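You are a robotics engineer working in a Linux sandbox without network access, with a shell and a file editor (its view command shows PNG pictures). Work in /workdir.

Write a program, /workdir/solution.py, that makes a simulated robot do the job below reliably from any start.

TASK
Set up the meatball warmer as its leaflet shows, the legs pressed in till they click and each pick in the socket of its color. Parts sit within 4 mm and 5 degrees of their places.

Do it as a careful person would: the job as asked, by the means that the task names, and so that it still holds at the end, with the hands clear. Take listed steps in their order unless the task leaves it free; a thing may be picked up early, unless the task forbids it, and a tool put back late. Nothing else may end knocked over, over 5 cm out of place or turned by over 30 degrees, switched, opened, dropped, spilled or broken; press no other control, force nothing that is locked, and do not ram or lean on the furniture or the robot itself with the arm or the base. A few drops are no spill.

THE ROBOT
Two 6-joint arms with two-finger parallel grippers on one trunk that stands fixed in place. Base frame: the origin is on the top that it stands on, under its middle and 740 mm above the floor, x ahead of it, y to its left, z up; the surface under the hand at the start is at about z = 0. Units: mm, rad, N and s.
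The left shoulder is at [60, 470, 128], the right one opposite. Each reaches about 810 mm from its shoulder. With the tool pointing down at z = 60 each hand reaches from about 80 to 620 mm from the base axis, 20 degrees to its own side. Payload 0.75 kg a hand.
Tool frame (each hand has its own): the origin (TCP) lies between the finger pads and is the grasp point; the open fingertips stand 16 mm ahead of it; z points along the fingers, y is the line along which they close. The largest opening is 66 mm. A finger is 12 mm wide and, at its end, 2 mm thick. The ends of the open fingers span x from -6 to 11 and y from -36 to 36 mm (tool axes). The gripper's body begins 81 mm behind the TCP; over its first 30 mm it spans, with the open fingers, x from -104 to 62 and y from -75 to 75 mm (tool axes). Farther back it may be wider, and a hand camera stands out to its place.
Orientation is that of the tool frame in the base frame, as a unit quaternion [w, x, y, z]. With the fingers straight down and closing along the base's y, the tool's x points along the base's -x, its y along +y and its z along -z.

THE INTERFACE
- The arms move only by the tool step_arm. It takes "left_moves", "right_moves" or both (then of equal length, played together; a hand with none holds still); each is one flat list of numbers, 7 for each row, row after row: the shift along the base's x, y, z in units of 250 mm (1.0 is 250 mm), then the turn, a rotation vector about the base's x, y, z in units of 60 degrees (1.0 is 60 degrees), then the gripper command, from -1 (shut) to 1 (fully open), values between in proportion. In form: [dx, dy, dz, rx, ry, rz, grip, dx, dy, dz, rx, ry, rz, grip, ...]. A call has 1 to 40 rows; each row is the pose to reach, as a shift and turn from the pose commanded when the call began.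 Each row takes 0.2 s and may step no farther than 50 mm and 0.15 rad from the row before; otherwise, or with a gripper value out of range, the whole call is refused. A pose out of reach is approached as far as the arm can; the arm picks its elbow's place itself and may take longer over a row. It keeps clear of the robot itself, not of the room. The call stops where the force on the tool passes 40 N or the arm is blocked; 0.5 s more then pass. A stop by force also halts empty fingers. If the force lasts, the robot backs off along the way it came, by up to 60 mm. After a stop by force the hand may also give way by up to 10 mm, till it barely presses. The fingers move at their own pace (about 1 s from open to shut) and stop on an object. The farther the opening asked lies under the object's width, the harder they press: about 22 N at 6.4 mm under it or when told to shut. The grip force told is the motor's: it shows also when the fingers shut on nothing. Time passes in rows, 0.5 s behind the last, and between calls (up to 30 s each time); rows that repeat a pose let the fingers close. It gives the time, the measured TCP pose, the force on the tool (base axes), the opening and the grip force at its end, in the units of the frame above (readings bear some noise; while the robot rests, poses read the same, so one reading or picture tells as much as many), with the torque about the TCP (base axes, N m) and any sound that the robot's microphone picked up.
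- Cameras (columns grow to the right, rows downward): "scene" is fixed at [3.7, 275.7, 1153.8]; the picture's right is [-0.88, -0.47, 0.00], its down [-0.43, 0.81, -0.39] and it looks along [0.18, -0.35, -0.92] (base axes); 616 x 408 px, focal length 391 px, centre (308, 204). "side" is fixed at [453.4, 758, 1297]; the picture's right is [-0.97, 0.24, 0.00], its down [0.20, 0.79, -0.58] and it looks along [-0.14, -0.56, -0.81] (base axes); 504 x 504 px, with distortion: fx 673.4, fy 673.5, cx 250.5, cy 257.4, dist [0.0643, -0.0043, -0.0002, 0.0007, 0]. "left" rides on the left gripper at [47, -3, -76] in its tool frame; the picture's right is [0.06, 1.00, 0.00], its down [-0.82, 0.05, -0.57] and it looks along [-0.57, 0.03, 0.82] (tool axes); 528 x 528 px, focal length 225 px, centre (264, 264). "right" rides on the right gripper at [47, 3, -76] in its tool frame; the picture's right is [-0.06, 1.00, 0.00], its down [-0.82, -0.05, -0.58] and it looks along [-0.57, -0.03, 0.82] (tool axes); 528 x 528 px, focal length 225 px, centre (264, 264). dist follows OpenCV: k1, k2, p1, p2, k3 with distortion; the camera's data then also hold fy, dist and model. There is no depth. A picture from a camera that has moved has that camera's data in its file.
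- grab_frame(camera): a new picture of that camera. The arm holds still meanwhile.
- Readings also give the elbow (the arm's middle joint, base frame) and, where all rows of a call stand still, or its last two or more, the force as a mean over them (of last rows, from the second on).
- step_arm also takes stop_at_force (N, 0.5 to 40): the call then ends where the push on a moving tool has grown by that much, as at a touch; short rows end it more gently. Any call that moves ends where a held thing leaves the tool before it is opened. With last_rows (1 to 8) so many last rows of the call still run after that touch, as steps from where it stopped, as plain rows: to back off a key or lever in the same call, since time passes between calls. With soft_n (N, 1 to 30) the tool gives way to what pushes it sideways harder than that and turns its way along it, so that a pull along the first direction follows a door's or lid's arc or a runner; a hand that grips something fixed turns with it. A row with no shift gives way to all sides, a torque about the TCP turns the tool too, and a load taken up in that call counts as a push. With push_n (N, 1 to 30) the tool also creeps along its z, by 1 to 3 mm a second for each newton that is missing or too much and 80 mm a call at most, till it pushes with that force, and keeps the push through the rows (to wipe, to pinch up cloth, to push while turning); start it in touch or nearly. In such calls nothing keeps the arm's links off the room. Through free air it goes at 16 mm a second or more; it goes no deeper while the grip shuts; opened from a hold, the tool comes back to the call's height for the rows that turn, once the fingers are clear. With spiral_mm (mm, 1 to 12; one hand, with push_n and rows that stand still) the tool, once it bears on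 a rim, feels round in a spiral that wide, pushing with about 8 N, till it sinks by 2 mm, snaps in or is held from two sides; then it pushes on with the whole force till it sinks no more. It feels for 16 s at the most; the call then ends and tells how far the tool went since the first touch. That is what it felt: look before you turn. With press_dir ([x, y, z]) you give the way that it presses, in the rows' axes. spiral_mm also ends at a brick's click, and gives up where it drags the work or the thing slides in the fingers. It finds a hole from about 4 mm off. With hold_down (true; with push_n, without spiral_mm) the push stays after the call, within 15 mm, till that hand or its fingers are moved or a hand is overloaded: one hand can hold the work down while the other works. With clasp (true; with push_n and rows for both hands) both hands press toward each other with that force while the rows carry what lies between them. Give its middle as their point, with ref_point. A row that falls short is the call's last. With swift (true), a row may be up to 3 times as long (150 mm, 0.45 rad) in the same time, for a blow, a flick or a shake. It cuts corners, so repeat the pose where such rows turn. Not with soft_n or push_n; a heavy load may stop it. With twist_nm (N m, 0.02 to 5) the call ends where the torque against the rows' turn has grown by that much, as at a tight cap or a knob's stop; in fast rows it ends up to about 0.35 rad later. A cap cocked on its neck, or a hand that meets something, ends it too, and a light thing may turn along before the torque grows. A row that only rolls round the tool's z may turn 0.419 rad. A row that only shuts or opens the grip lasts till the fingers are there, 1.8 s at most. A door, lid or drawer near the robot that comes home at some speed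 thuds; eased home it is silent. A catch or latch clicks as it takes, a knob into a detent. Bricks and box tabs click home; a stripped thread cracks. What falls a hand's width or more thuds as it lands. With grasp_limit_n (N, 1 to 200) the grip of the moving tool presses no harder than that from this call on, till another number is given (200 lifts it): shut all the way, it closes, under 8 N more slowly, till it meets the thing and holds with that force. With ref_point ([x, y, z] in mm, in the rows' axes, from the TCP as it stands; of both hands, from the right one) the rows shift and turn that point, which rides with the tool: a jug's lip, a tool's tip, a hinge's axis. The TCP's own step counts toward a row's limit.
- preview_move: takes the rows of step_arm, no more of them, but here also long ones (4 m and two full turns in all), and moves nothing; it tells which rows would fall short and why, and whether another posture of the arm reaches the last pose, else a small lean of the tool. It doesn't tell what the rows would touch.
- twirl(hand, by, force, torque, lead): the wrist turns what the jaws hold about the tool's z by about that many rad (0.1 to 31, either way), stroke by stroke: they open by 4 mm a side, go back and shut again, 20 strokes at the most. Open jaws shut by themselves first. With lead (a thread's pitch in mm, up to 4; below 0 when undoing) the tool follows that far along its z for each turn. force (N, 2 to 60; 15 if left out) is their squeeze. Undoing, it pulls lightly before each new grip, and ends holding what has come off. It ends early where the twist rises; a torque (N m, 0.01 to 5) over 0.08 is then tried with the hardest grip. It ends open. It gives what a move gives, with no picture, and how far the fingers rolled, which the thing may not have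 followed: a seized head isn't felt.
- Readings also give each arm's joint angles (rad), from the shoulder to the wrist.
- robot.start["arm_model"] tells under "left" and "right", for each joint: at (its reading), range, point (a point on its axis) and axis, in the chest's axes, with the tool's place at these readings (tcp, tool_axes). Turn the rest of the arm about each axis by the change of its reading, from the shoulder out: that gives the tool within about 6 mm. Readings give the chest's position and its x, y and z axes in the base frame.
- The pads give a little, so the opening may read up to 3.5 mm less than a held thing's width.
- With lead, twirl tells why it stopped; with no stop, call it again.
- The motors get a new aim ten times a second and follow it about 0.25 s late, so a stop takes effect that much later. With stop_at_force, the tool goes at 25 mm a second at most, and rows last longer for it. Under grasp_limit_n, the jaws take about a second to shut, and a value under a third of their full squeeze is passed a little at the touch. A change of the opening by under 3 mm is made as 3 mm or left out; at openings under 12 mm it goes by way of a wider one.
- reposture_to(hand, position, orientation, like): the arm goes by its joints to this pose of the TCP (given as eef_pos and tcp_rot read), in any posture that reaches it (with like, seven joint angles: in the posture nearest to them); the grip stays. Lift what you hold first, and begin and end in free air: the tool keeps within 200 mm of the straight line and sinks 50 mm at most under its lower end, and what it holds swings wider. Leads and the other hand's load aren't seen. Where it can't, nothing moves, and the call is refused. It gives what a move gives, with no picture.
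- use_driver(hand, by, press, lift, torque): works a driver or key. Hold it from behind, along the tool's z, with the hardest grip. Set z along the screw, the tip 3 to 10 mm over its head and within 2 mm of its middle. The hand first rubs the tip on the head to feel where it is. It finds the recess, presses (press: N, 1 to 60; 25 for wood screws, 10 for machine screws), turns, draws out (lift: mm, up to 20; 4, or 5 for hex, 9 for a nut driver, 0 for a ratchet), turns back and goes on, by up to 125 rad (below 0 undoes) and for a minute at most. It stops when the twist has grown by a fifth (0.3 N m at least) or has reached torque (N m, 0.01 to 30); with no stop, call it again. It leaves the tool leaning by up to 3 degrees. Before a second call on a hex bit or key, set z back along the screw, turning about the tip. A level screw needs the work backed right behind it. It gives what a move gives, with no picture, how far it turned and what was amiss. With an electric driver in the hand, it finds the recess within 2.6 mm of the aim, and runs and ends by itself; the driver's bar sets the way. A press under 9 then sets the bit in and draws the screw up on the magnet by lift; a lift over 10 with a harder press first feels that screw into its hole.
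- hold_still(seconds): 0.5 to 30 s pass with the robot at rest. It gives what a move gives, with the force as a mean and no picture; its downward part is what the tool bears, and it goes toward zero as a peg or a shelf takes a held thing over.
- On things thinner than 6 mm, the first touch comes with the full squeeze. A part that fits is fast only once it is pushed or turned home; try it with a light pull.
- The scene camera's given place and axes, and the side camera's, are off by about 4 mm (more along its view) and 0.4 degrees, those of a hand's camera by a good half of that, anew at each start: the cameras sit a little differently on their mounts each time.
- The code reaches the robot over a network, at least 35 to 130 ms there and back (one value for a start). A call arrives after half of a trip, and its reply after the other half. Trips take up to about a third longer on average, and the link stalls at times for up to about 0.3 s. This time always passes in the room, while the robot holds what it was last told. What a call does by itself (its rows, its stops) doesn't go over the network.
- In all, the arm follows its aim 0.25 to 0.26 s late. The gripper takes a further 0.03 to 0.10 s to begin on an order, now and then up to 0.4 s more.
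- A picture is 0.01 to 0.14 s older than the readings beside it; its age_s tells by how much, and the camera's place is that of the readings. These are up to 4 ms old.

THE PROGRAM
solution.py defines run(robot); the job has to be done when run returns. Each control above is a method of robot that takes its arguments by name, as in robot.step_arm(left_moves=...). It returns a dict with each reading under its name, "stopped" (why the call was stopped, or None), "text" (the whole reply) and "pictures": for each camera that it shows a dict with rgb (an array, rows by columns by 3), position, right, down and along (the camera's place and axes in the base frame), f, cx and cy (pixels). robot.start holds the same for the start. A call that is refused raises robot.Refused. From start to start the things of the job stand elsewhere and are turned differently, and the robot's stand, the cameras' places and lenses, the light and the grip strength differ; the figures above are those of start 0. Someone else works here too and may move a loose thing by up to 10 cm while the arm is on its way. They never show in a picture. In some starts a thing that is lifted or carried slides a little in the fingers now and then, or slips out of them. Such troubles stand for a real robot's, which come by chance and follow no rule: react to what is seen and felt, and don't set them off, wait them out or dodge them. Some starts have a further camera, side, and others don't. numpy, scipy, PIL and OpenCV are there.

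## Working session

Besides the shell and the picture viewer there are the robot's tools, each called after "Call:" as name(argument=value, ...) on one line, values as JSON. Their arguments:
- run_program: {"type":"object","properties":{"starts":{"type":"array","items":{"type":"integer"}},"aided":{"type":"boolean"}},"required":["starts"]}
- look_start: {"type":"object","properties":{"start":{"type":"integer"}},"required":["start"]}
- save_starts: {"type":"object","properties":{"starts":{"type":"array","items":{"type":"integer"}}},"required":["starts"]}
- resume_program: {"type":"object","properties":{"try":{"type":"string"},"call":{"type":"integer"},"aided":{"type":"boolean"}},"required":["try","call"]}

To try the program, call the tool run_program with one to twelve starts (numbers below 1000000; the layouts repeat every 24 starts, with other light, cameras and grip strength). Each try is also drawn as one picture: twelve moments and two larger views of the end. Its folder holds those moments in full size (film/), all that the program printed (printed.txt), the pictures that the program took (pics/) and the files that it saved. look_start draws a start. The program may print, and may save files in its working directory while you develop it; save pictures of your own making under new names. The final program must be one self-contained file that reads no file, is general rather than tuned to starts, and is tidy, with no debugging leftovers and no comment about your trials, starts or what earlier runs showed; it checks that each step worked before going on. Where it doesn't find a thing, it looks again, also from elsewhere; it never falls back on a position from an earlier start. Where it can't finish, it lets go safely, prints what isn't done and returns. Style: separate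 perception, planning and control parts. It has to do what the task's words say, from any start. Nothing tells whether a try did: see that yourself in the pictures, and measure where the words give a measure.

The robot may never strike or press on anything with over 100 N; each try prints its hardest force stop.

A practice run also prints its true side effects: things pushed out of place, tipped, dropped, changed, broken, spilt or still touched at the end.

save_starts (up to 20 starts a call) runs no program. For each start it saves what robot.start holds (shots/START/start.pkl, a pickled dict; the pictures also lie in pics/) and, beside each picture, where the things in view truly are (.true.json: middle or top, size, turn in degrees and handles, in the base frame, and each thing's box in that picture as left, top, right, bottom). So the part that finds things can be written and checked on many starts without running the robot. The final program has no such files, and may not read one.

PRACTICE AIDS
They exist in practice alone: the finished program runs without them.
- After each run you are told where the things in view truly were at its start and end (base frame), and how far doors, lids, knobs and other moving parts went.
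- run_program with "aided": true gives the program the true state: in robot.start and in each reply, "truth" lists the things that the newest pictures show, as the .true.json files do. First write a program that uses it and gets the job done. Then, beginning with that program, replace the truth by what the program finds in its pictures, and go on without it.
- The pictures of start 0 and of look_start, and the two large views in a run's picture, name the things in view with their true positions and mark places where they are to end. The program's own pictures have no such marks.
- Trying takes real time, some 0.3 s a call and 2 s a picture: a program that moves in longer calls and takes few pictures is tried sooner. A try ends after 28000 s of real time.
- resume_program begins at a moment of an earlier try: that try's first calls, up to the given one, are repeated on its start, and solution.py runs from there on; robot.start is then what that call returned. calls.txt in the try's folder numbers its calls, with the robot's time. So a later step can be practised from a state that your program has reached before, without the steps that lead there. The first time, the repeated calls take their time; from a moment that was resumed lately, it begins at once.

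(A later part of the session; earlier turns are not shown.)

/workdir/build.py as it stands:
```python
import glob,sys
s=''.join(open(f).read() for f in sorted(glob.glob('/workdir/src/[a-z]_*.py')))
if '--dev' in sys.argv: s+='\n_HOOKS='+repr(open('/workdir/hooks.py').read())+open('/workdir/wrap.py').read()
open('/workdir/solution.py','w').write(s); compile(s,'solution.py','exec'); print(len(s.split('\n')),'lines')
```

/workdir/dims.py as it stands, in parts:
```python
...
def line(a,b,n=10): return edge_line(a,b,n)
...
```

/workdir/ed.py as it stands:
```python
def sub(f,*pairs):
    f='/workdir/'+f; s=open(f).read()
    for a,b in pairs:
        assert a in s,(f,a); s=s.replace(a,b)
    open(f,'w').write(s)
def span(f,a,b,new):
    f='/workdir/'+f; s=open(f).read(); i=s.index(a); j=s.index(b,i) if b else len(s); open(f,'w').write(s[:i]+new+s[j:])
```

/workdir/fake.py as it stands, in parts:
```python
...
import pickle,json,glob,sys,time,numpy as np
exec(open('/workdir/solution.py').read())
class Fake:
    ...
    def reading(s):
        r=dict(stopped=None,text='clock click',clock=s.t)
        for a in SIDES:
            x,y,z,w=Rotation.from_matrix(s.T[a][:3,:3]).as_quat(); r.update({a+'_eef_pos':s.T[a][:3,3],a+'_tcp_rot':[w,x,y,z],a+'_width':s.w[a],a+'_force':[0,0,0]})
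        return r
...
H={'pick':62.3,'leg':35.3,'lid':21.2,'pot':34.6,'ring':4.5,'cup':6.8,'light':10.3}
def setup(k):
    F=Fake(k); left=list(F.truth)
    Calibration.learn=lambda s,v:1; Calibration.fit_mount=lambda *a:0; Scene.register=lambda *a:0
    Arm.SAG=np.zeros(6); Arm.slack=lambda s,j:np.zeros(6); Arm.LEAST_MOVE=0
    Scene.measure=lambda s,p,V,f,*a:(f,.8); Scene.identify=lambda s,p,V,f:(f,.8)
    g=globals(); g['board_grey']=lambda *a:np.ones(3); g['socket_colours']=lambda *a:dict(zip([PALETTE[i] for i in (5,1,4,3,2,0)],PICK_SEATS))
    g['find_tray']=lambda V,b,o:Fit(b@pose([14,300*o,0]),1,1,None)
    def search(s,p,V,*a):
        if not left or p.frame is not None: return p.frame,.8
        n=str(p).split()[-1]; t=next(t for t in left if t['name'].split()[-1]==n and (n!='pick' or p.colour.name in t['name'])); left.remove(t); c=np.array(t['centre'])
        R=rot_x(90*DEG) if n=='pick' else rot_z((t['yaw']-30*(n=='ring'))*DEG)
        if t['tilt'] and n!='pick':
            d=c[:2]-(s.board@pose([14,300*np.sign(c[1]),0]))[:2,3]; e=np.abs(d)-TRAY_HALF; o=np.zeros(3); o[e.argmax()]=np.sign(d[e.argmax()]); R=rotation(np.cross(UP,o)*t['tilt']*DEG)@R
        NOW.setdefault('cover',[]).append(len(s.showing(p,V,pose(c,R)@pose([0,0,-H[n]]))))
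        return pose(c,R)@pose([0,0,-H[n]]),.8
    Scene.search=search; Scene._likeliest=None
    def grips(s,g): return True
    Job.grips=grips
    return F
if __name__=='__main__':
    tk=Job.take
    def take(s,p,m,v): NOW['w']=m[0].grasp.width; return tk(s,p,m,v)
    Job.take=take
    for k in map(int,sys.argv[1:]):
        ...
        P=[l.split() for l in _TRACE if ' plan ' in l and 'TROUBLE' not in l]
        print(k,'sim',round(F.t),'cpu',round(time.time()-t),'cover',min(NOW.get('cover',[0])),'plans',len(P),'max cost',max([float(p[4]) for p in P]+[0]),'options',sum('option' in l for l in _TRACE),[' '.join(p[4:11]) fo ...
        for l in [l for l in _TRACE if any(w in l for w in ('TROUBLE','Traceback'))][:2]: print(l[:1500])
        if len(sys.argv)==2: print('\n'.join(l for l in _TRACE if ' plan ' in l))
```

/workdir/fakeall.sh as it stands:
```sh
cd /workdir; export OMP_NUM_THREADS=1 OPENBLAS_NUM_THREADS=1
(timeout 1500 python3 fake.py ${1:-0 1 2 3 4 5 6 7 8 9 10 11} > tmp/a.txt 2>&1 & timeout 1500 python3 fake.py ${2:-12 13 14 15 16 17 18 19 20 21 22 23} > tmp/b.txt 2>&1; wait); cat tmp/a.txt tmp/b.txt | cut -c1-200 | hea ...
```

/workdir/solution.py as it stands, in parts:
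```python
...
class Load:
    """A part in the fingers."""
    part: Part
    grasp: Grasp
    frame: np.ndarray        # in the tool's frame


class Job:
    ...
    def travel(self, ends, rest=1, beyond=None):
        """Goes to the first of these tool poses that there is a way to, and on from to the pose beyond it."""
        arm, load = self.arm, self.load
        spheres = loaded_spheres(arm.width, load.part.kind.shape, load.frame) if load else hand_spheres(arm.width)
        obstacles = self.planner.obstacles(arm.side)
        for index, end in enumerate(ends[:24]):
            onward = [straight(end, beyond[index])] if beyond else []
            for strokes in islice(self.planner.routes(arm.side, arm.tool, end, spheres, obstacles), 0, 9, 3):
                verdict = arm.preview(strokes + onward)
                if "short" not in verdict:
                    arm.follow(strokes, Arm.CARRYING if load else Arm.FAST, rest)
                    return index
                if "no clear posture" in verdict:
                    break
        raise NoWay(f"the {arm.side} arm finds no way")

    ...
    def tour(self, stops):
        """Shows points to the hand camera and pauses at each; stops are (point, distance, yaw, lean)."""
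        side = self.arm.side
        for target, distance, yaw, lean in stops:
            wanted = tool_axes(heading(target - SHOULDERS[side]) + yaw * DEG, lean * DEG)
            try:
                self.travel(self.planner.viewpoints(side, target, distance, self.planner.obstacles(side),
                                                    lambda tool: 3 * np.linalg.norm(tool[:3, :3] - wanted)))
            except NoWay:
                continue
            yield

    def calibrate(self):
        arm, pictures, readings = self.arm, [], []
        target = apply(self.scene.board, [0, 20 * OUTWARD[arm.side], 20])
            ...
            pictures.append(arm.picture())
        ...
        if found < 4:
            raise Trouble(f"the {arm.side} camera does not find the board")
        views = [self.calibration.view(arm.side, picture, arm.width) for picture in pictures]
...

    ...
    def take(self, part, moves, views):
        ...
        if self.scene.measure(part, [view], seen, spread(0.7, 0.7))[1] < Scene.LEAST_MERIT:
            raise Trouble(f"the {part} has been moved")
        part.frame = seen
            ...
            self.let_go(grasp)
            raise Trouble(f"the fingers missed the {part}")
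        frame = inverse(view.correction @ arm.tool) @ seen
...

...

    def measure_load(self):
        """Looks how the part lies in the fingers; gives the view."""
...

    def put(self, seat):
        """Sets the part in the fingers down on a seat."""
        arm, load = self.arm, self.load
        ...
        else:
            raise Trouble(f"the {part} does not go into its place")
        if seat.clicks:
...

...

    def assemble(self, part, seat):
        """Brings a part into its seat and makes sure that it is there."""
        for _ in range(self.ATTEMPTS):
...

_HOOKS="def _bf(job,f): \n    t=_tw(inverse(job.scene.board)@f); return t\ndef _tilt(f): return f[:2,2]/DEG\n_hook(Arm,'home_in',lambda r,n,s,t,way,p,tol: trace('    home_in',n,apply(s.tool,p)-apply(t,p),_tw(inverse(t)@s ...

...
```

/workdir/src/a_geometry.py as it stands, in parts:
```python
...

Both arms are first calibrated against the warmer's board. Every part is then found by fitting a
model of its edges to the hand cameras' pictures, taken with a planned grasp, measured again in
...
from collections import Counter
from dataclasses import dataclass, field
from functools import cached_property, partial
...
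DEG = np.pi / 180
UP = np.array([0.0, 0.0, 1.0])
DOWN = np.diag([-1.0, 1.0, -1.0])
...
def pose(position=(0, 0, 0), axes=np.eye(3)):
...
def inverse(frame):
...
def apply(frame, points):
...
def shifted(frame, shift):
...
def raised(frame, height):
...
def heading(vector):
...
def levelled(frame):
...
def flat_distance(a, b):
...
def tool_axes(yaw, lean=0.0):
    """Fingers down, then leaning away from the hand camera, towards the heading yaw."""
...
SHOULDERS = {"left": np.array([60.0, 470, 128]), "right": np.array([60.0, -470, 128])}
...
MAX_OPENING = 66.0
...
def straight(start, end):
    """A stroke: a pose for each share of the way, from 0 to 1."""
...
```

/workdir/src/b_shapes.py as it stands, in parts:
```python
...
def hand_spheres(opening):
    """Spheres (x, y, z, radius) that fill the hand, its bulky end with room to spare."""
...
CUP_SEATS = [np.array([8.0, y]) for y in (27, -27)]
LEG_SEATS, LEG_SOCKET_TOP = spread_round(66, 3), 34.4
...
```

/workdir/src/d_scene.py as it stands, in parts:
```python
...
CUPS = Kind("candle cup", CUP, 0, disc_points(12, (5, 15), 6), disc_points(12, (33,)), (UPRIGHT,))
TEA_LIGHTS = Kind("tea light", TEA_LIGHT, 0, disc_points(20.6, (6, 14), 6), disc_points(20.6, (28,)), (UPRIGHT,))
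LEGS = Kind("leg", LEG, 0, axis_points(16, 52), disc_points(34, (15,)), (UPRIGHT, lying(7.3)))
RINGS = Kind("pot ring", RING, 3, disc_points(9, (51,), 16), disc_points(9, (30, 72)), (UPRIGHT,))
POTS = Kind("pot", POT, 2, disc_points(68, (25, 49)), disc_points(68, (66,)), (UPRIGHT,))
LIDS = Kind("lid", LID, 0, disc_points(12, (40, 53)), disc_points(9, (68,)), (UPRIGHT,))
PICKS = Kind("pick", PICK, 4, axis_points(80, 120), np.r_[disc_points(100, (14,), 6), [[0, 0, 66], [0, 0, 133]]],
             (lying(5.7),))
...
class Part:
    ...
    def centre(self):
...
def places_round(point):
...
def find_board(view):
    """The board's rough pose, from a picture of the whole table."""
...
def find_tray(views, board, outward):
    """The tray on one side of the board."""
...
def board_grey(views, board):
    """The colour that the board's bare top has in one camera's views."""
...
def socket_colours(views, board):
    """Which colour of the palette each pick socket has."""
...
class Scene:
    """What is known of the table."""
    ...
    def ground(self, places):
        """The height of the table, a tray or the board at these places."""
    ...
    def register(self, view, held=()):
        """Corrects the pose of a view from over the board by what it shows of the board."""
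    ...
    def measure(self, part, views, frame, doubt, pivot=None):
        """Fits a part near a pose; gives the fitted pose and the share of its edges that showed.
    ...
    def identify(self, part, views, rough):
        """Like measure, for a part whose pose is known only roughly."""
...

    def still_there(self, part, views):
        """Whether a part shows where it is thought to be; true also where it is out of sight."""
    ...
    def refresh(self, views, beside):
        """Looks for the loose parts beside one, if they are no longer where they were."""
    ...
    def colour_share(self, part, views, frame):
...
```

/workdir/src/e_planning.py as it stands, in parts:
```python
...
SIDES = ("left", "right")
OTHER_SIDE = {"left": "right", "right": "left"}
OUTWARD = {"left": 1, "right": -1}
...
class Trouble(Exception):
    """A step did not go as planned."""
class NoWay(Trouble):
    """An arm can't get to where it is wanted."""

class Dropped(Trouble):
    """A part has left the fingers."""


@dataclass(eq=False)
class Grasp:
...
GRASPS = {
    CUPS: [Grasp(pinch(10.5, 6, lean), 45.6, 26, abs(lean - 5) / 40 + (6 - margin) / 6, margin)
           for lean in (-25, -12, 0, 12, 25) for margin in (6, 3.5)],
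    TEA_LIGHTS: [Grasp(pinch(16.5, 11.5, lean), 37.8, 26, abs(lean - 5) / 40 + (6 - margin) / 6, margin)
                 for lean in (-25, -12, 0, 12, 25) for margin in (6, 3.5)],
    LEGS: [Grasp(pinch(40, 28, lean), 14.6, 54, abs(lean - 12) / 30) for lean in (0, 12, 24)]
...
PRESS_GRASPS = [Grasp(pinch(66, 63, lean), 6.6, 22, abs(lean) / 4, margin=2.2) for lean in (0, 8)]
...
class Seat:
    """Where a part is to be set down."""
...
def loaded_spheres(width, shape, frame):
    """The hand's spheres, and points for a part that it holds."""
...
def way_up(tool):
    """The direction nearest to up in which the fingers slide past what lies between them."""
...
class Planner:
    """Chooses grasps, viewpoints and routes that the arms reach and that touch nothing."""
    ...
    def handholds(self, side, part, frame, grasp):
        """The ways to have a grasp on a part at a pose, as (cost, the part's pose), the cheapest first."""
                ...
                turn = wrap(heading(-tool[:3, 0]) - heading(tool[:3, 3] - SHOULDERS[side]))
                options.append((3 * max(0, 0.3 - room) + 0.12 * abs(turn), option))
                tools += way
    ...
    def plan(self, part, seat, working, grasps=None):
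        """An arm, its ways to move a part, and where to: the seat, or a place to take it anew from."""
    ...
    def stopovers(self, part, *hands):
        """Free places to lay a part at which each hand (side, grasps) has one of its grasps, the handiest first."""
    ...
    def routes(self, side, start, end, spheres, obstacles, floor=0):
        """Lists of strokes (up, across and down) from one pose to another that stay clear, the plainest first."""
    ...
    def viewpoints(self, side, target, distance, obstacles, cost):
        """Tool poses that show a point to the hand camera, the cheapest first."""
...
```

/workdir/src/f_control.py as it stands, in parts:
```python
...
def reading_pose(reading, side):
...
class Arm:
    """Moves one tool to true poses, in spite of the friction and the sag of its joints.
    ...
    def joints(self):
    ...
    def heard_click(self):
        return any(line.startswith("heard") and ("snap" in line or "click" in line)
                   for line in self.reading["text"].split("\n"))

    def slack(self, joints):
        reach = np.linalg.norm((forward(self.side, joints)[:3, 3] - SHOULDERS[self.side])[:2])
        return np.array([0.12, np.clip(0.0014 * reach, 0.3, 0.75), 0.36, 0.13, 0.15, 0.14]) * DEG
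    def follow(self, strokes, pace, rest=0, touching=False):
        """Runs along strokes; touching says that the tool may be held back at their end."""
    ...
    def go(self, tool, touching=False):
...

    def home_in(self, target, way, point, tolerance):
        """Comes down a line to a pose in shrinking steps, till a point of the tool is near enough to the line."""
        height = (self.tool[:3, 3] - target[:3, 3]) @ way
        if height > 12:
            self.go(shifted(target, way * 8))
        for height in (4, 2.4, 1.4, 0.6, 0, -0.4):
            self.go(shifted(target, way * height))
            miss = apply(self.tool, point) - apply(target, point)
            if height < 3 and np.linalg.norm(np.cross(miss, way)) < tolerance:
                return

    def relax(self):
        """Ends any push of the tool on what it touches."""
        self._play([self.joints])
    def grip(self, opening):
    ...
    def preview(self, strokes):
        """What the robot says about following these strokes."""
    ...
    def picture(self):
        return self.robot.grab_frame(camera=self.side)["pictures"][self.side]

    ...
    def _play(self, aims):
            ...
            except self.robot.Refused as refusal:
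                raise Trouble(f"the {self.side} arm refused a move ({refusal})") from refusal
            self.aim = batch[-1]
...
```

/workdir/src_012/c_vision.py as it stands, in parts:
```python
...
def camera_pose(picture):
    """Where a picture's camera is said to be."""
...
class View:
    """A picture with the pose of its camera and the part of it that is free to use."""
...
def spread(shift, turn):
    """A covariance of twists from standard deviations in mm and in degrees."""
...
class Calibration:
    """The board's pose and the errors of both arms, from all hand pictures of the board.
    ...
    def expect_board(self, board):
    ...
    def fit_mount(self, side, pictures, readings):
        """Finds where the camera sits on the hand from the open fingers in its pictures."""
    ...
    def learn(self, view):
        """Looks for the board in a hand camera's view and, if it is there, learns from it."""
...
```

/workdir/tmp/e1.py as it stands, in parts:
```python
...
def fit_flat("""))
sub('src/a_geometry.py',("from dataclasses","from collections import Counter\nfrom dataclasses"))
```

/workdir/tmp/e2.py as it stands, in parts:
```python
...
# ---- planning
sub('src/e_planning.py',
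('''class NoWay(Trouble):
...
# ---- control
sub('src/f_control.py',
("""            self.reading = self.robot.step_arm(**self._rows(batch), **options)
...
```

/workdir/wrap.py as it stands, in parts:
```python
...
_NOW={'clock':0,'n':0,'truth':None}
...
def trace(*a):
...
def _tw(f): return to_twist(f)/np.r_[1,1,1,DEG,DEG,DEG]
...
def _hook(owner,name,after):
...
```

```bash
cd /workdir && cat > tmp/e3.py <<'E'
import sys; sys.path.insert(0,'/workdir')
from ed import *
sub('src/e_planning.py',('''

class Dropped(Trouble):
    """A part has left the fingers."""
''',''))
span('src/f_control.py',"        return any(line.startswith","\n    def slack(","""        return any(sound in str(self.reading.get("heard")) for sound in ("snap", "click"))
""")
sub('src/f_control.py',
("""    def home_in(self, target, way, point, tolerance):
        \"\"\"Comes down a line to a pose in shrinking steps, till a point of the tool is near enough to the line.\"\"\"
        height = (self.tool[:3, 3] - target[:3, 3]) @ way
        if height > 12:
            self.go(shifted(target, way * 8))
        for height in (4, 2.4, 1.4, 0.6, 0, -0.4):
            self.go(shifted(target, way * height))
            miss = apply(self.tool, point) - apply(target, point)
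            if height < 3 and np.linalg.norm(np.cross(miss, way)) < tolerance:
                return
""","""    def home_in(self, target, way, point, tolerance):
        \"\"\"Comes down a line to a pose in shrinking steps, till a point of the tool is near enough to the line.\"\"\"
        for attempt in range(3):
            if attempt or (self.tool[:3, 3] - target[:3, 3]) @ way > 12:
                self.go(shifted(target, way * (8 + 3 * attempt)))
            for height in (4, 2.4, 1.4, 0.6, 0, -0.4):
                self.go(shifted(target, way * height))
                miss = np.linalg.norm(np.cross(apply(self.tool, point) - apply(target, point), way))
                if height < 3 and miss < tolerance:
                    return
            if miss < 1.6 * tolerance:
                return
"""))
E
python3 tmp/e3.py; cat > src/g_job.py <<'E'


# --------------------------------------------------------------------------------------------
# The job
# --------------------------------------------------------------------------------------------

PADS = pose([3, 0, 10])      # in the tool's frame


@dataclass
class Load:
    """A part in the fingers."""
    part: Part
    grasp: Grasp
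    frame: np.ndarray        # in the tool's frame
    origin: np.ndarray       # where it was taken from


class Job:
    ATTEMPTS = 7
    CRUISING_HEIGHT = 110.0
    PRESS_LIMIT = 31.0

    def __init__(self, robot):
        self.robot = robot
        self.calibration = Calibration({side: inverse(reading_pose(robot.start, side))
                                        @ camera_pose(robot.start["pictures"][side]) for side in SIDES})
        self.arms = {side: Arm(robot, side, self.calibration) for side in SIDES}
        self.scene = Scene(self.calibration)
        self.planner = Planner(self.scene, self.calibration, self.arms)
        self.arm = self.arms["right"]      # the one at work; the other is parked
        self.grasp = None                  # from when the fingers go down to a part until they are clear again
        self.load = None
        self.greys = {side: np.ones(3) for side in SIDES}
        self.sockets = {}
        self.seats = {}

    # ---- getting about

    def travel(self, ends, rest=1, beyond=None):
        """Goes to the first of these tool poses that there is a way to, and on from to the pose beyond it."""
        arm, load = self.arm, self.load
        spheres = loaded_spheres(arm.width, load.part.kind.shape, load.frame) if load else hand_spheres(arm.width)
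        obstacles = self.planner.obstacles(arm.side)
        for index, end in enumerate(ends[:24]):
            onward = [straight(end, beyond[index])] if beyond else []
            floor = self.CRUISING_HEIGHT if not load and flat_distance(arm.tool, end) > 110 else 0
            for strokes in islice(self.planner.routes(arm.side, arm.tool, end, spheres, obstacles, floor), 0, 9, 3):
                verdict = arm.preview(strokes + onward)
                if "short" not in verdict:
                    arm.follow(strokes, Arm.CARRYING if load else Arm.FAST, rest)
                    return index
                if "no clear posture" in verdict:
                    break
        raise NoWay(f"the {arm.side} arm finds no way")

    def park(self):
        self.travel([pose([x, 440 * OUTWARD[self.arm.side], z], DOWN) for x, z in ((290, 230), (330, 270))], rest=0)

    def use(self, side):
        if side != self.arm.side:
            self.park()
            self.arm = self.arms[side]

    def sides_for(self, point):
        """Both arms, the one first that is handier for a point."""
        return sorted(SIDES, key=lambda side: np.linalg.norm(point - SHOULDERS[side]) - 230 * (side == self.arm.side))

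    # ---- looking

    def look(self):
        arm = self.arm
        view = self.calibration.view(arm.side, arm.picture(), arm.width)
        view.grey = self.greys[arm.side]
        if flat_distance(view.tool, self.scene.board) < 200:
            held = [(self.load.part.kind.shape, view.tool @ self.load.frame)] if self.load else []
            self.scene.register(view, held)
        return view

    def tour(self, stops):
        """Shows points to the hand camera and pauses at each; stops are (point, distance, yaw, lean)."""
        side = self.arm.side
        if self.arm.opening < MAX_OPENING:
            self.arm.grip(MAX_OPENING)
        for target, distance, yaw, lean in stops:
            wanted = tool_axes(heading(target - SHOULDERS[side]) + yaw * DEG, lean * DEG)
            try:
                self.travel(self.planner.viewpoints(side, target, distance, self.planner.obstacles(side),
                                                    lambda tool: 3 * np.linalg.norm(tool[:3, :3] - wanted)))
            except NoWay:
                continue
            yield

    def calibrate(self):
        """Learns the errors of the arm at work from pictures of the board; gives their views."""
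        arm, pictures, readings = self.arm, [], []
        target = apply(self.scene.board, [0, 20 * OUTWARD[arm.side], 20])
        for _ in self.tour((target, *stop) for stop in ((290, 0, 15), (220, -60, 0), (200, -60, 40), (240, 0, 55),
                                                        (190, 0, 20), (260, 60, 40), (200, 80, 10))):
            pictures.append(arm.picture())
            readings.append(reading_pose(arm.reading, arm.side))
        self.calibration.fit_mount(arm.side, pictures, readings)
        found = sum(self.calibration.learn(self.calibration.view(arm.side, picture, arm.width))
                    for picture in pictures)
        if found < 4:
            raise Trouble(f"the {arm.side} camera does not find the board")
        views = [self.calibration.view(arm.side, picture, arm.width) for picture in pictures]
        self.greys[arm.side] = board_grey(views, self.scene.board)
        for view in views:
            view.grey = self.greys[arm.side]
        return views

    def survey(self, thorough=False):
        """Views of the arm's side of the table; a thorough survey takes in the middle and the rim as well."""
        stops = [(420, 230, 30), (280, 220, 30), (150, 260, 0), (140, 340, 30), (210, 460, 0), (300, 430, 0),
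                 (430, 430, 0)]
        if thorough:
            stops += [(540, 400, 0), (500, 150, -30), (380, 60, 0), (260, 60, 30), (170, 70, 0)]
        outward = OUTWARD[self.arm.side]
        return [self.look() for _ in self.tour((np.array([x, y * outward, 10]), 290, yaw * outward, 5)
                                               for x, y, yaw in stops)]

    def inspect(self, target, distance):
        """Views of a point from two sides."""
        for side in self.sides_for(target):
            self.use(side)
            views = [self.look() for _ in self.tour((target, distance, yaw, 25) for yaw in (-40, 40))]
            if views:
                return views
        raise NoWay("no arm gets to a viewpoint")

    def prepare(self):
        """Calibrates both arms and finds the sockets' colours, the trays and the parts."""
        self.calibration.expect_board(find_board(View(self.robot.start["pictures"]["scene"])).frame)
        board_views, views = [], {}
        for side in SIDES:
            self.use(side)
            board_views += self.calibrate()
        self.sockets = socket_colours(board_views, self.scene.board)
        for side in SIDES:
            self.use(side)
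            views[side] = self.survey()
        self.scene.trays = [find_tray(views[side], self.scene.board, OUTWARD[side]).frame for side in SIDES]
        for part in self.scene.parts:
            side = "left" if part.kind in (POTS, LIDS, RINGS) else "right"
            part.frame = self.scene.search(part, views[side], Scene.PLACES, part.kind.rests[:1])

    def hunt(self, part):
        """Searches for a lost part: first round the places where it is guessed, then all over the table."""
        for guess in part.guesses:
            point = apply(guess, part.kind.shape.centre)
            part.frame = self.scene.search(part, self.inspect(point, 270), places_round(point), part.kind.rests)
            if part.frame is not None:
                return
        views = []
        for side in (self.arm.side, OTHER_SIDE[self.arm.side]):
            self.use(side)
            views += self.survey(thorough=True)
            part.frame = self.scene.search(part, views, Scene.PLACES, part.kind.rests)
            if part.frame is not None:
                return
        raise Lost(f"the {part} is nowhere to be seen")

    def locate(self, part):
        """Measures a part from nearby, after a search if it is not where it was; gives the views."""
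        for _ in range(3):
            if part.frame is None:
                self.hunt(part)
            views = self.inspect(part.centre, 135 + part.kind.shape.radius)
            frame, merit = self.scene.identify(part, views, part.frame)
            if merit > Scene.LEAST_MERIT + 0.1 and self.scene.colour_share(part, views, frame) > 0.2:
                part.frame, part.guesses = frame, []
                self.scene.refresh(views, part)
                return views
            part.frame, part.guesses = None, [part.frame]
        raise Trouble(f"the {part} is not seen clearly")

    def measure_load(self):
        """Makes sure that the part is still in the fingers and looks how it lies there; gives the view."""
        load = self.load
        if not self.grips():
            raise Trouble(f"the {load.part} has slipped out")
        view = self.look()
        doubts = spread([0.7, 0.4, 0.7], [0.8, 1.2, 0.8]), spread([3, 0.6, 3], [2, 1 if load.grasp.blind else 8, 2])
        kept, slid = (self.scene.measure(load.part, [view], view.tool @ load.frame, doubt, inverse(load.frame) @ PADS)
                      for doubt in doubts)
        frame, merit = slid if slid[1] > kept[1] + 0.04 else kept
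        if merit > Scene.LEAST_MERIT:
            load.frame = inverse(view.tool) @ frame
        return view

    # ---- taking and putting

    def grab(self, part, moves, views):
        """Closes the fingers on a part in the first of these ways that there is a route to."""
        arm = self.arm
        move = moves[self.travel([move.hover for move in moves],
                                 beyond=[move.start @ move.grasp.tool for move in moves])]
        grasp, view = move.grasp, self.look()
        seen, _ = self.scene.measure(part, views + [view], move.start, spread([1.5, 1.5, 0.7], [0.3, 0.3, 2]))
        if self.scene.measure(part, [view], seen, spread(0.7, 0.7))[1] < Scene.LEAST_MERIT:
            raise Trouble(f"the {part} has been moved")
        part.frame, self.grasp = seen, grasp
        tool = inverse(view.correction) @ seen @ grasp.tool
        arm.grip(grasp.opening)
        arm.home_in(shifted(tool, way_up(tool) * 7), way_up(tool), PADS[:3, 3], min(1.2, grasp.margin / 3))
        arm.go(shifted(tool, way_up(tool) * 2.5))
        arm.go(tool)
        arm.grip(0)
        if not self.grips():
            part.mishaps[grasp] += 1
            raise Trouble(f"the fingers missed the {part}")
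        frame = inverse(view.correction @ arm.tool) @ seen
        frame[1, 3] = inverse(grasp.tool)[1, 3]
        return Load(part, grasp, frame, seen)

    def grips(self):
        return -4.5 < self.arm.width - self.grasp.width < 2.5 and self.arm.width > 0.3

    def take(self, part, moves, views):
        self.load, part.frame = self.grab(part, moves, views), None
        self.arm.go(raised(self.arm.tool, 20))
        self.measure_load()

    def let_go(self):
        arm, grasp = self.arm, self.grasp
        self.load = self.grasp = None
        arm.relax()
        arm.grip(max(grasp.opening, arm.width + 4))
        arm.go(shifted(arm.tool, way_up(arm.tool) * (grasp.hover + 15)))

    def put(self, seat):
        """Sets the part in the fingers down on a seat."""
        arm, load = self.arm, self.load
        part, grasp = load.part, load.grasp
        held = replace(grasp, tool=inverse(load.frame))
        goals = [frame for _, frame in self.planner.handholds(arm.side, part, seat.frame, held)
                 or self.planner.handholds(arm.side, part, seat.frame, grasp)]
        goal = goals[self.travel([raised(goal, seat.depth + 16) @ inverse(load.frame) for goal in goals])]
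        # A single camera judges depth least well, so later tries aim a little nearer or farther.
        for aside in (0, 0, 0.9, -0.9, 0):
            view = self.measure_load()
            seated = inverse(view.correction) @ goal @ inverse(load.frame)
            seated = shifted(seated, aside * np.cross(seated[:3, 1], UP))
            arm.home_in(raised(seated, seat.depth + 3), UP, load.frame[:3, 3], 0.6)
            if self.lower(raised(seated, seat.proud), seat.depth + 3 - seat.proud):
                part.frame = goal
                self.let_go()
                return
            arm.go(raised(seated, seat.depth + 16))
        raise Trouble(f"the {part} does not go into its place")

    def lower(self, seated, start):
        """Sinks the tool from a height over a pose; tells whether it got there."""
        for height in [*np.linspace(start, -1.2, int(start / 4.5) + 2)[1:], -4.5]:
            self.arm.go(raised(seated, height), touching=True)
            gap = self.arm.tool[2, 3] - seated[2, 3]
            if height < 0 and gap < 2.5:
                return True
            if gap > height + 6.5:
                break
        return False

    def press(self, part, seat, moves, views):
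        """Pushes a part that stands in its seat home; tells whether it clicked."""
        arm, standing = self.arm, self.grab(part, moves, views).origin
        upright = pose(seat.frame[:3, 3], levelled(standing)[:3, :3])
        home = upright @ inverse(standing) @ arm.tool
        for depth in range(0, 46, 3):
            arm.go(raised(home, -depth), touching=True)
            clicked = arm.heard_click
            if clicked or arm.push > self.PRESS_LIMIT:
                break
        part.frame = upright
        self.let_go()
        return clicked

    def recover(self, seat):
        """Gets the hand empty and clear after trouble on the way to a seat."""
        arm, load = self.arm, self.load
        if load:
            load.part.mishaps[load.grasp] += 1
            arm.grip(0)
            if self.grips():
                self.set_aside()
        if self.load:
            fallen = arm.tool @ load.frame
            below = raised(fallen, self.scene.ground(fallen[None, :2, 3])[0] - apply(fallen, load.part.kind.shape.skin)[:, 2].min())
            load.part.guesses = [frame for frame in (seat.frame, load.origin) if flat_distance(frame, fallen) < 40] + [below]
        if self.grasp:
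            self.let_go()

    def set_aside(self):
        """Puts the part in the fingers back where it was or, failing that, on a free place."""
        def seats():
            yield Seat(load.origin, depth=12)
            yield from self.planner.stopovers(load.part, (self.arm.side, [load.grasp]))

        load = self.load
        for seat in seats():
            if self.load:
                with suppress(Trouble):
                    self.put(seat)
                    return

    # ---- the steps

    def advance(self, part, seat):
        """Looks at a part and does the next thing that it needs; tells whether it is in its seat."""
        views = self.locate(part)
        error = seat.error(part.kind, part.frame)
        if error < 1 and not seat.proud:
            return True
        pressing = seat.proud and error < 3
        side, moves, target = self.planner.plan(part, seat, self.arm.side, PRESS_GRASPS if pressing else None)
        if side != self.arm.side:
            self.use(side)
            views = self.locate(part)
        if pressing:
            sunk = part.frame[2, 3] < seat.frame[2, 3] + seat.proud / 2
            return self.press(part, seat, moves, views) or sunk
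        self.take(part, moves, views)
        self.put(target)
        return False

    def assemble(self, part, seat):
        """Brings a part into its seat and makes sure that it is there."""
        self.seats[part], part.placed = seat, False
        for _ in range(self.ATTEMPTS):
            try:
                if self.advance(part, seat):
                    part.placed = True
                    return
            except Trouble as trouble:
                print(f"Trying again, as {trouble}.")
                with suppress(Trouble):
                    self.recover(seat)
        raise Trouble(f"the {part} does not get into its place")

    def fit(self, kind, place, height, depth, proud=0.0, colour=None):
        """Assembles the next part of a kind at a place on the board; gives where it came to sit."""
        part = next(part for part in self.scene.parts
                    if part.kind is kind and part not in self.seats and colour in (None, part.colour))
        self.assemble(part, Seat(self.scene.board @ pose([*place, height]), depth, proud))
        return apply(inverse(self.scene.board), part.frame[:3, 3])[:2]

    def review(self):
        """Looks over the finished warmer from both sides and sets right what has shifted on top of it."""
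        views = []
        for side in (self.arm.side, OTHER_SIDE[self.arm.side]):
            self.use(side)
            views += self.inspect(apply(self.scene.board, [0, 80 * OUTWARD[side], 120]), 230)
        for part, seat in list(self.seats.items()):
            if part.placed and part.kind in (LIDS, PICKS) and not self.scene.still_there(part, views):
                with suppress(Trouble):
                    self.assemble(part, seat)

    def set_up(self):
        """The leaflet's steps."""
        for cup in [self.fit(CUPS, place, 21, 3.3) for place in CUP_SEATS]:
            self.fit(TEA_LIGHTS, cup, 25.3, 9.3)
        for place in sorted(LEG_SEATS, key=lambda place: -place[1]):
            self.fit(LEGS, place, 22.3, 12, proud=2)
        ring = self.fit(RINGS, (0, 0), 84.8, 8)
        pot = self.fit(POTS, ring, 86.4, 9)
        self.fit(LIDS, pot, 148.4, 7)
        for colour, place in sorted(self.sockets.items(), key=lambda socket: (-socket[1][1], -socket[1][0])):
            with suppress(Trouble):
                self.fit(PICKS, place, 21.7, 26.8, colour=colour)
        self.review()


def run(robot):
    job = Job(robot)
    try:
        job.prepare()
        job.set_up()
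    except Trouble as trouble:
        print(f"Stopping, as {trouble}.")
    with suppress(Trouble):
        job.park()
    missing = [str(part) for part in job.scene.parts if not part.placed]
    print(f"Not done, as not in place: {', '.join(missing)}." if missing else "The warmer is set up.")
E
python3 - <<'E'
import sys; sys.path.insert(0,'/workdir')
from ed import *
sub('src/g_job.py',('raise Lost(','raise Trouble('))
sub('src/a_geometry.py',("from dataclasses import dataclass, field","from contextlib import suppress\nfrom dataclasses import dataclass, field, replace"))
E
cat > hooks.py <<'E'
def _bf(job,f): 
    t=_tw(inverse(job.scene.board)@f); return t
def _tilt(f): return f[:2,2]/DEG
_hook(Arm,'home_in',lambda r,n,s,t,way,p,tol: trace('    home_in',n,apply(s.tool,p)-apply(t,p),_tw(inverse(t)@s.tool)[3:]))
_hook(Job,'calibrate',lambda r,n,s: trace('calibrated',s.arm.side,s.calibration.values[:2],s.calibration.values[s.calibration.SLICES[s.arm.side]][:6]/DEG))
_hook(Job,'travel',lambda r,n,s,e,*x,**k: r and trace('    travel option',r))
_hook(Job,'prepare',lambda r,n,s: trace('found',' '.join('%s%s'%(str(p).split()[-1],None if p.frame is None else p.centre.round()) for p in s.scene.parts)))
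_hook(Scene,'register',lambda r,n,s,v,*a: trace('      register',v.tool[:3,3]-(inverse(v.correction)@v.tool)[:3,3],_tw(v.correction)[3:]))
def _meas(r,n,s,p,V,f,*a):
    if _NOW.get('quiet'): return
    d=_tw(inverse(f)@r[0]); trace('      measure',p,len(V),'merit',float(r[1]),'moved',apply(r[0],p.kind.shape.centre)-apply(f,p.kind.shape.centre),d[3:])
_hook(Scene,'measure',_meas)
def _quietly(name,after):
    f=getattr(Scene,name)
    def g(s,*a):
        q=_NOW.get('quiet'); _NOW['quiet']=1; r=f(s,*a); _NOW['quiet']=q
        if not q: after(r,s,*a)
        return r
    setattr(Scene,name,g)
def _searched(r,s,p,V,*a):
    if _NOW['clock']>0 and any(q.placed for q in s.parts) or p.guesses or r is None:
        trace('  SEARCH',p,len(V),None if r is None else (apply(r,p.kind.shape.centre),r[:3,2])); _dump(s,p,V,p.guesses,'search',a,(r,0))
_quietly('search',_searched)
_quietly('identify',lambda r,s,p,V,f:(_meas(r,0,s,p,V,f),_dump(s,p,V,f,None,None,r),trace('      colour',float(s.colour_share(p,V,r[0]))) if not _NOW.get('fake') else 0))
_quietly('still_there',lambda r,s,p,V: r or trace('  NOT THERE',p))
_hook(Job,'locate',lambda r,n,s,p: trace('LOCATED',p,s.arm.side,apply(inverse(s.scene.board),p.frame[:3,3]),'tilt',_tilt(p.frame),'yaw',float(heading((inverse(s.scene.board)@p.frame)[:,0])/DEG)))
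_hook(Planner,'plan',lambda r,n,s,p,seat,w,G=None: trace('  plan',r[0],float(r[1][0].cost),'grasp',(G or GRASPS[p.kind]).index(r[1][0].grasp),'to',r[2].frame[:3,3],r[2].frame[:3,2],'q',s.calibration.joints(r[0],r[1][0].start@r[1][0].grasp.tool)))
_hook(Job,'grab',lambda r,n,s,p,*a: trace('  GRABBED',p,'width',float(s.arm.width),'in hand',_tw(r.frame@r.grasp.tool)))
_hook(Job,'measure_load',lambda r,n,s: trace('    load',_tw(inverse(PADS)@s.load.frame@s.load.grasp.tool@PADS),'width',float(s.arm.width),'q',s.arm.joints))
_hook(Job,'lower',lambda r,n,s,t,seat: trace('    lower',r,n,apply(s.arm.tool,s.load.frame[:3,3])-apply(t,s.load.frame[:3,3]),'F',np.array(s.arm.reading[s.arm.side+'_force'])))
_hook(Job,'press',lambda r,n,s,*a: trace('    PRESS',r,n))
_hook(Job,'put',lambda r,n,s,seat: trace('  PUT'))
_hook(Job,'advance',lambda *a: 0)
_hook(Job,'recover',lambda r,n,s,seat: trace('  RECOVERED',n))
_hook(Job,'review',lambda r,n,s: trace('REVIEWED',n))
_hook(Job,'assemble',lambda r,n,s,p,seat: trace('DONE',p,float(seat.error(p.kind,p.frame))))

_DUMP=[]
_m=Scene.measure
def _measure(s,p,V,f,d,pivot=None):
    r=_m(s,p,V,f,d,pivot)
    if not _NOW.get('quiet'): _dump(s,p,V,f,d,pivot,r)
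    return r
def _dump(s,p,V,f,d,pivot,r):
    _DUMP.append(dict(n=_NOW['n'],part=str(p),index=s.parts.index(p),prior=f,doubt=d,pivot=pivot,frame=r[0],merit=r[1],board=s.board,frames=[q.frame for q in s.parts],trays=s.trays,views=[dict(n=v.n,camera=v.camera,tool=v.tool,opening=v.opening,grey=v.grey,side=v.side,correction=v.correction) for v in V]))
Scene.measure=_measure
_v=Calibration.view
def _view(s,side,picture,opening):
    v=_v(s,side,picture,opening); v.n=_NOW['n']; v.opening=opening; return v
Calibration.view=_view
E
python3 - <<'E'
import sys; sys.path.insert(0,'/workdir')
from ed import *
sub('fake.py',("text='clock click',","text='clock',heard='snap',"),
("if not left or p.frame is not None: return p.frame,.8","if not left or p.frame is not None: return p.frame"),
("return pose(c,R)@pose([0,0,-H[n]]),.8","return pose(c,R)@pose([0,0,-H[n]])"),
("Scene.search=search; Scene._likeliest=None","Scene.search=search; Scene._likeliest=None; Scene.colour_share=lambda *a:1; Scene.still_there=lambda *a:True; _NOW['fake']=1"),
("def grips(s,g): return True","def grips(s): return True"),
("tk=Job.take","tk=Job.grab"),("Job.take=take","Job.grab=take"),
("[' '.join(p[4:11]) for p in P[13::2]][:2]","[' '.join(p[4:11]) for p in P[13:19:2]]"),
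("for w in ('TROUBLE','Traceback')","for w in ('TROUBLE in advance','Traceback')"))
E
python3 build.py --dev && time python3 fake.py 0 | cut -c1-170
```

```text
1873 lines
0 sim 1429 cpu 91 cover 3 plans 29 max cost 16.1 options 0 ['3.66 grasp 4 to [ 159.8 -260.5', '4.20 grasp 7 to [83.5 17.3 5.7]', '3.70 grasp 4 to [ 158.5 -252.8']
 570  655.2 TROUBLE in advance the right arm finds no way
 724  872.8 TROUBLE in advance the right arm finds no way
  98   96.6   plan right 2.67 grasp 6 to [342.3 -27.6  21. ] [0. 0. 1.] q [ 1.1 -0.2  2.6  0.3  0.7 -1.3]
 134  138.3   plan right 2.53 grasp 4 to [341.9 -81.6  21. ] [0. 0. 1.] q [ 0.1 -0.1  2.4  0.   0.8  0.1]
 170  181.0   plan right 2.48 grasp 4 to [342.3 -27.6  25.3] [0. 0. 1.] q [-0.   0.1  2.1  0.   0.9  0.1]
 207  225.4   plan right 2.46 grasp 4 to [341.9 -81.6  25.3] [0. 0. 1.] q [-0.   0.3  1.8  0.   1.   0. ]
 245  274.7   plan right 1.93 grasp 1 to [301.4   2.8  22.3] [0. 0. 1.] q [ 0.9 -0.2  2.5  0.   0.7 -0.2]
 276  308.3   plan right 1.72 grasp 0 to [301.4   2.8  22.3] [0. 0. 1.] q [1.1 0.7 1.  0.  1.5 0.1]
 297  329.8   plan right 1.89 grasp 1 to [400.1 -54.9  22.3] [0. 0. 1.] q [ 0.8 -0.4  2.6 -0.   0.7  0. ]
 328  365.0   plan right 1.73 grasp 0 to [400.1 -54.9  22.3] [0. 0. 1.] q [0.9 0.7 0.9 0.  1.5 0.1]
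 349  386.9   plan right 1.85 grasp 1 to [ 300.8 -111.5   22.3] [0. 0. 1.] q [ 0.6 -0.5  2.7 -0.   0.8  0.1]
 380  422.1   plan right 1.72 grasp 0 to [ 300.8 -111.5   22.3] [0. 0. 1.] q [ 1.   0.3  1.6  0.   1.3 -0.1]
 402  448.0   plan left 2.55 grasp 22 to [334.1 -54.5  84.8] [0. 0. 1.] q [-0.8 -0.1  2.4  0.2  0.8 -1.4]
 440  492.3   plan left 2.04 grasp 38 to [334.1 -54.5  86.4] [0. 0. 1.] q [-0.6  0.1  2.   0.4  1.  -1.6]
 477  535.9   plan left 1.79 grasp 1 to [334.1 -54.5 148.4] [0. 0. 1.] q [-0.7  0.1  2.2 -0.4  0.6  0.9]
 517  581.1   plan right 3.66 grasp 4 to [ 159.8 -260.5    5.7] [0.2 1.  0. ] q [ 0.5 -0.1  2.4  0.   0.8  2.1]
 547  623.0   plan left 16.10 grasp 9 to [389.8  60.2  21.7] [0. 0. 1.] q [-1.3  0.8  1.2 -0.6  0.6  0.9]
 590  692.0   plan right 4.20 grasp 7 to [83.5 17.3  5.7] [0.9 0.4 0. ] q [ 1.1 -0.   2.4  0.5  0.5 -1.1]
 620  735.7   plan left 3.35 grasp 1 to [389.8  60.2  21.7] [0. 0. 1.] q [-1.   0.5  1.8 -0.8  1.1 -1. ]
 672  805.8   plan right 3.70 grasp 4 to [ 158.5 -252.8    5.7] [0.2 1.  0. ] q [0.3 0.4 1.7 0.  1.  1.8]
 702  848.3   plan left 4.26 grasp 1 to [334.8  60.5  21.7] [0. 0. 1.] q [-1.3  0.8  1.2 -0.5  0.6 -2.3]
 745  893.5   plan left 6.26 grasp 1 to [334.8  60.5  21.7] [0. 0. 1.] q [-1.3  0.8  1.2 -0.5  0.6 -2.3]
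 788  938.7   plan left 8.26 grasp 1 to [334.8  60.5  21.7] [0. 0. 1.] q [-1.3  0.8  1.2 -0.5  0.6 -2.3]
 831  983.9   plan left 10.26 grasp 1 to [334.8  60.5  21.7] [0. 0. 1.] q [-1.3  0.8  1.2 -0.5  0.6 -2.3]
 874 1029.1   plan left 12.26 grasp 1 to [334.8  60.5  21.7] [0. 0. 1.] q [-1.3  0.8  1.2 -0.5  0.6 -2.3]
 917 1074.3   plan left 14.26 grasp 1 to [334.8  60.5  21.7] [0. 0. 1.] q [-1.3  0.8  1.2 -0.5  0.6 -2.3]
 960 1121.7   plan right 4.29 grasp 7 to [81.2 37.7  5.7] [0.9 0.3 0. ] q [ 0.2  0.1  2.3  0.5  0.8 -1.7]
 991 1170.3   plan left 3.32 grasp 1 to [279.8  60.8  21.7] [0. 0. 1.] q [-1.   0.5  1.8 -0.7  1.2 -1. ]
1043 1238.4   plan right 2.64 grasp 0 to [ 388.4 -169.8   21.7] [0. 0. 1.] q [-0.1  0.1  2.5  1.   1.   0.7]
1085 1296.7   plan right 2.76 grasp 0 to [ 333.4 -169.5   21.7] [0. 0. 1.] q [-0.1  0.3  2.2  0.9  1.   0.8]
1127 1355.4   plan right 2.63 grasp 0 to [ 278.4 -169.2   21.7] [0. 0. 1.] q [-0.1  0.4  2.   0.9  1.1  0.9]
real	1m31.623s
user	1m31.294s
sys	0m0.480s
```

```bash
cd /workdir && python3 - <<'E'
import sys; sys.path.insert(0,'/workdir')
from ed import *
sub('src/g_job.py',("""            self.use(side)
            views = self.locate(part)
""","""            self.use(side)
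            views = []
"""))
sub('src/e_planning.py',("3 * max(0, 0.3 - room) + 0.12 * abs(turn)","0.14 / room + 0.12 * abs(turn)"))
sub('fake.py',("[' '.join(p[4:11]) for p in P[13:19:2]]","[' '.join(p[3:5]+p[6:11]) for p in P[13:15]]"))
E
python3 build.py --dev && time bash fakeall.sh "0 4 8 19 2" "14 17 22 5 11"
```

```text
1873 lines
0 sim 1091 cpu 60 cover 3 plans 22 max cost 5.29 options 0 ['right 5.10 7 to [88.7 30.6 5.7]', 'left 3.94 1 to [389.8 60.2 21.7]']
4 sim 1112 cpu 65 cover 2 plans 22 max cost 5.22 options 0 ['right 4.54 6 to [ 160. -205.9', 'left 4.53 0 to [384.9 111.4 21.7]']
8 sim 1121 cpu 65 cover 3 plans 22 max cost 5.85 options 1 ['right 4.72 6 to [ 147.6 -224.2', 'left 5.85 0 to [372.7 109.6 21.7]']
19 sim 1098 cpu 68 cover 3 plans 22 max cost 5.24 options 0 ['right 4.46 6 to [ 166.6 -198.6', 'left 5.02 1 to [391.6 117.9 21.7]']
2 sim 1091 cpu 58 cover 3 plans 22 max cost 5.5 options 0 ['right 5.16 7 to [87.7 31.8 5.7]', 'left 4.14 1 to [385.9 66.9 21.7]']
14 sim 1131 cpu 68 cover 2 plans 23 max cost 5.11 options 0 ['right 4.86 8 to [283.6 82.6 15.7]', 'left 3.15 0 to [384.3 10.7 21.7]']
 602  710.7 TROUBLE in advance the right arm finds no way
17 sim 1117 cpu 57 cover 3 plans 22 max cost 4.67 options 0 ['right 4.58 6 to [ 159.5 -201.4', 'left 4.21 0 to [391.2 121.6 21.7]']
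22 sim 1139 cpu 65 cover 2 plans 23 max cost 5.19 options 0 ['right 4.36 4 to [ 152.7 -249.', 'left 4.66 0 to [394.8 60. 21.7]']
 605  710.4 TROUBLE in advance the right arm finds no way
5 sim 1086 cpu 60 cover 3 plans 22 max cost 5.47 options 0 ['right 5.02 7 to [91. 22.2 5.7]', 'left 4.04 1 to [395.2 65.4 21.7]']
11 sim 1079 cpu 56 cover 3 plans 22 max cost 5.12 options 0 ['right 4.30 4 to [ 164.2 -252.4', 'left 4.88 0 to [392.1 68.6 21.7]']
real	5m15.956s
user	10m15.218s
sys	0m2.855s
```

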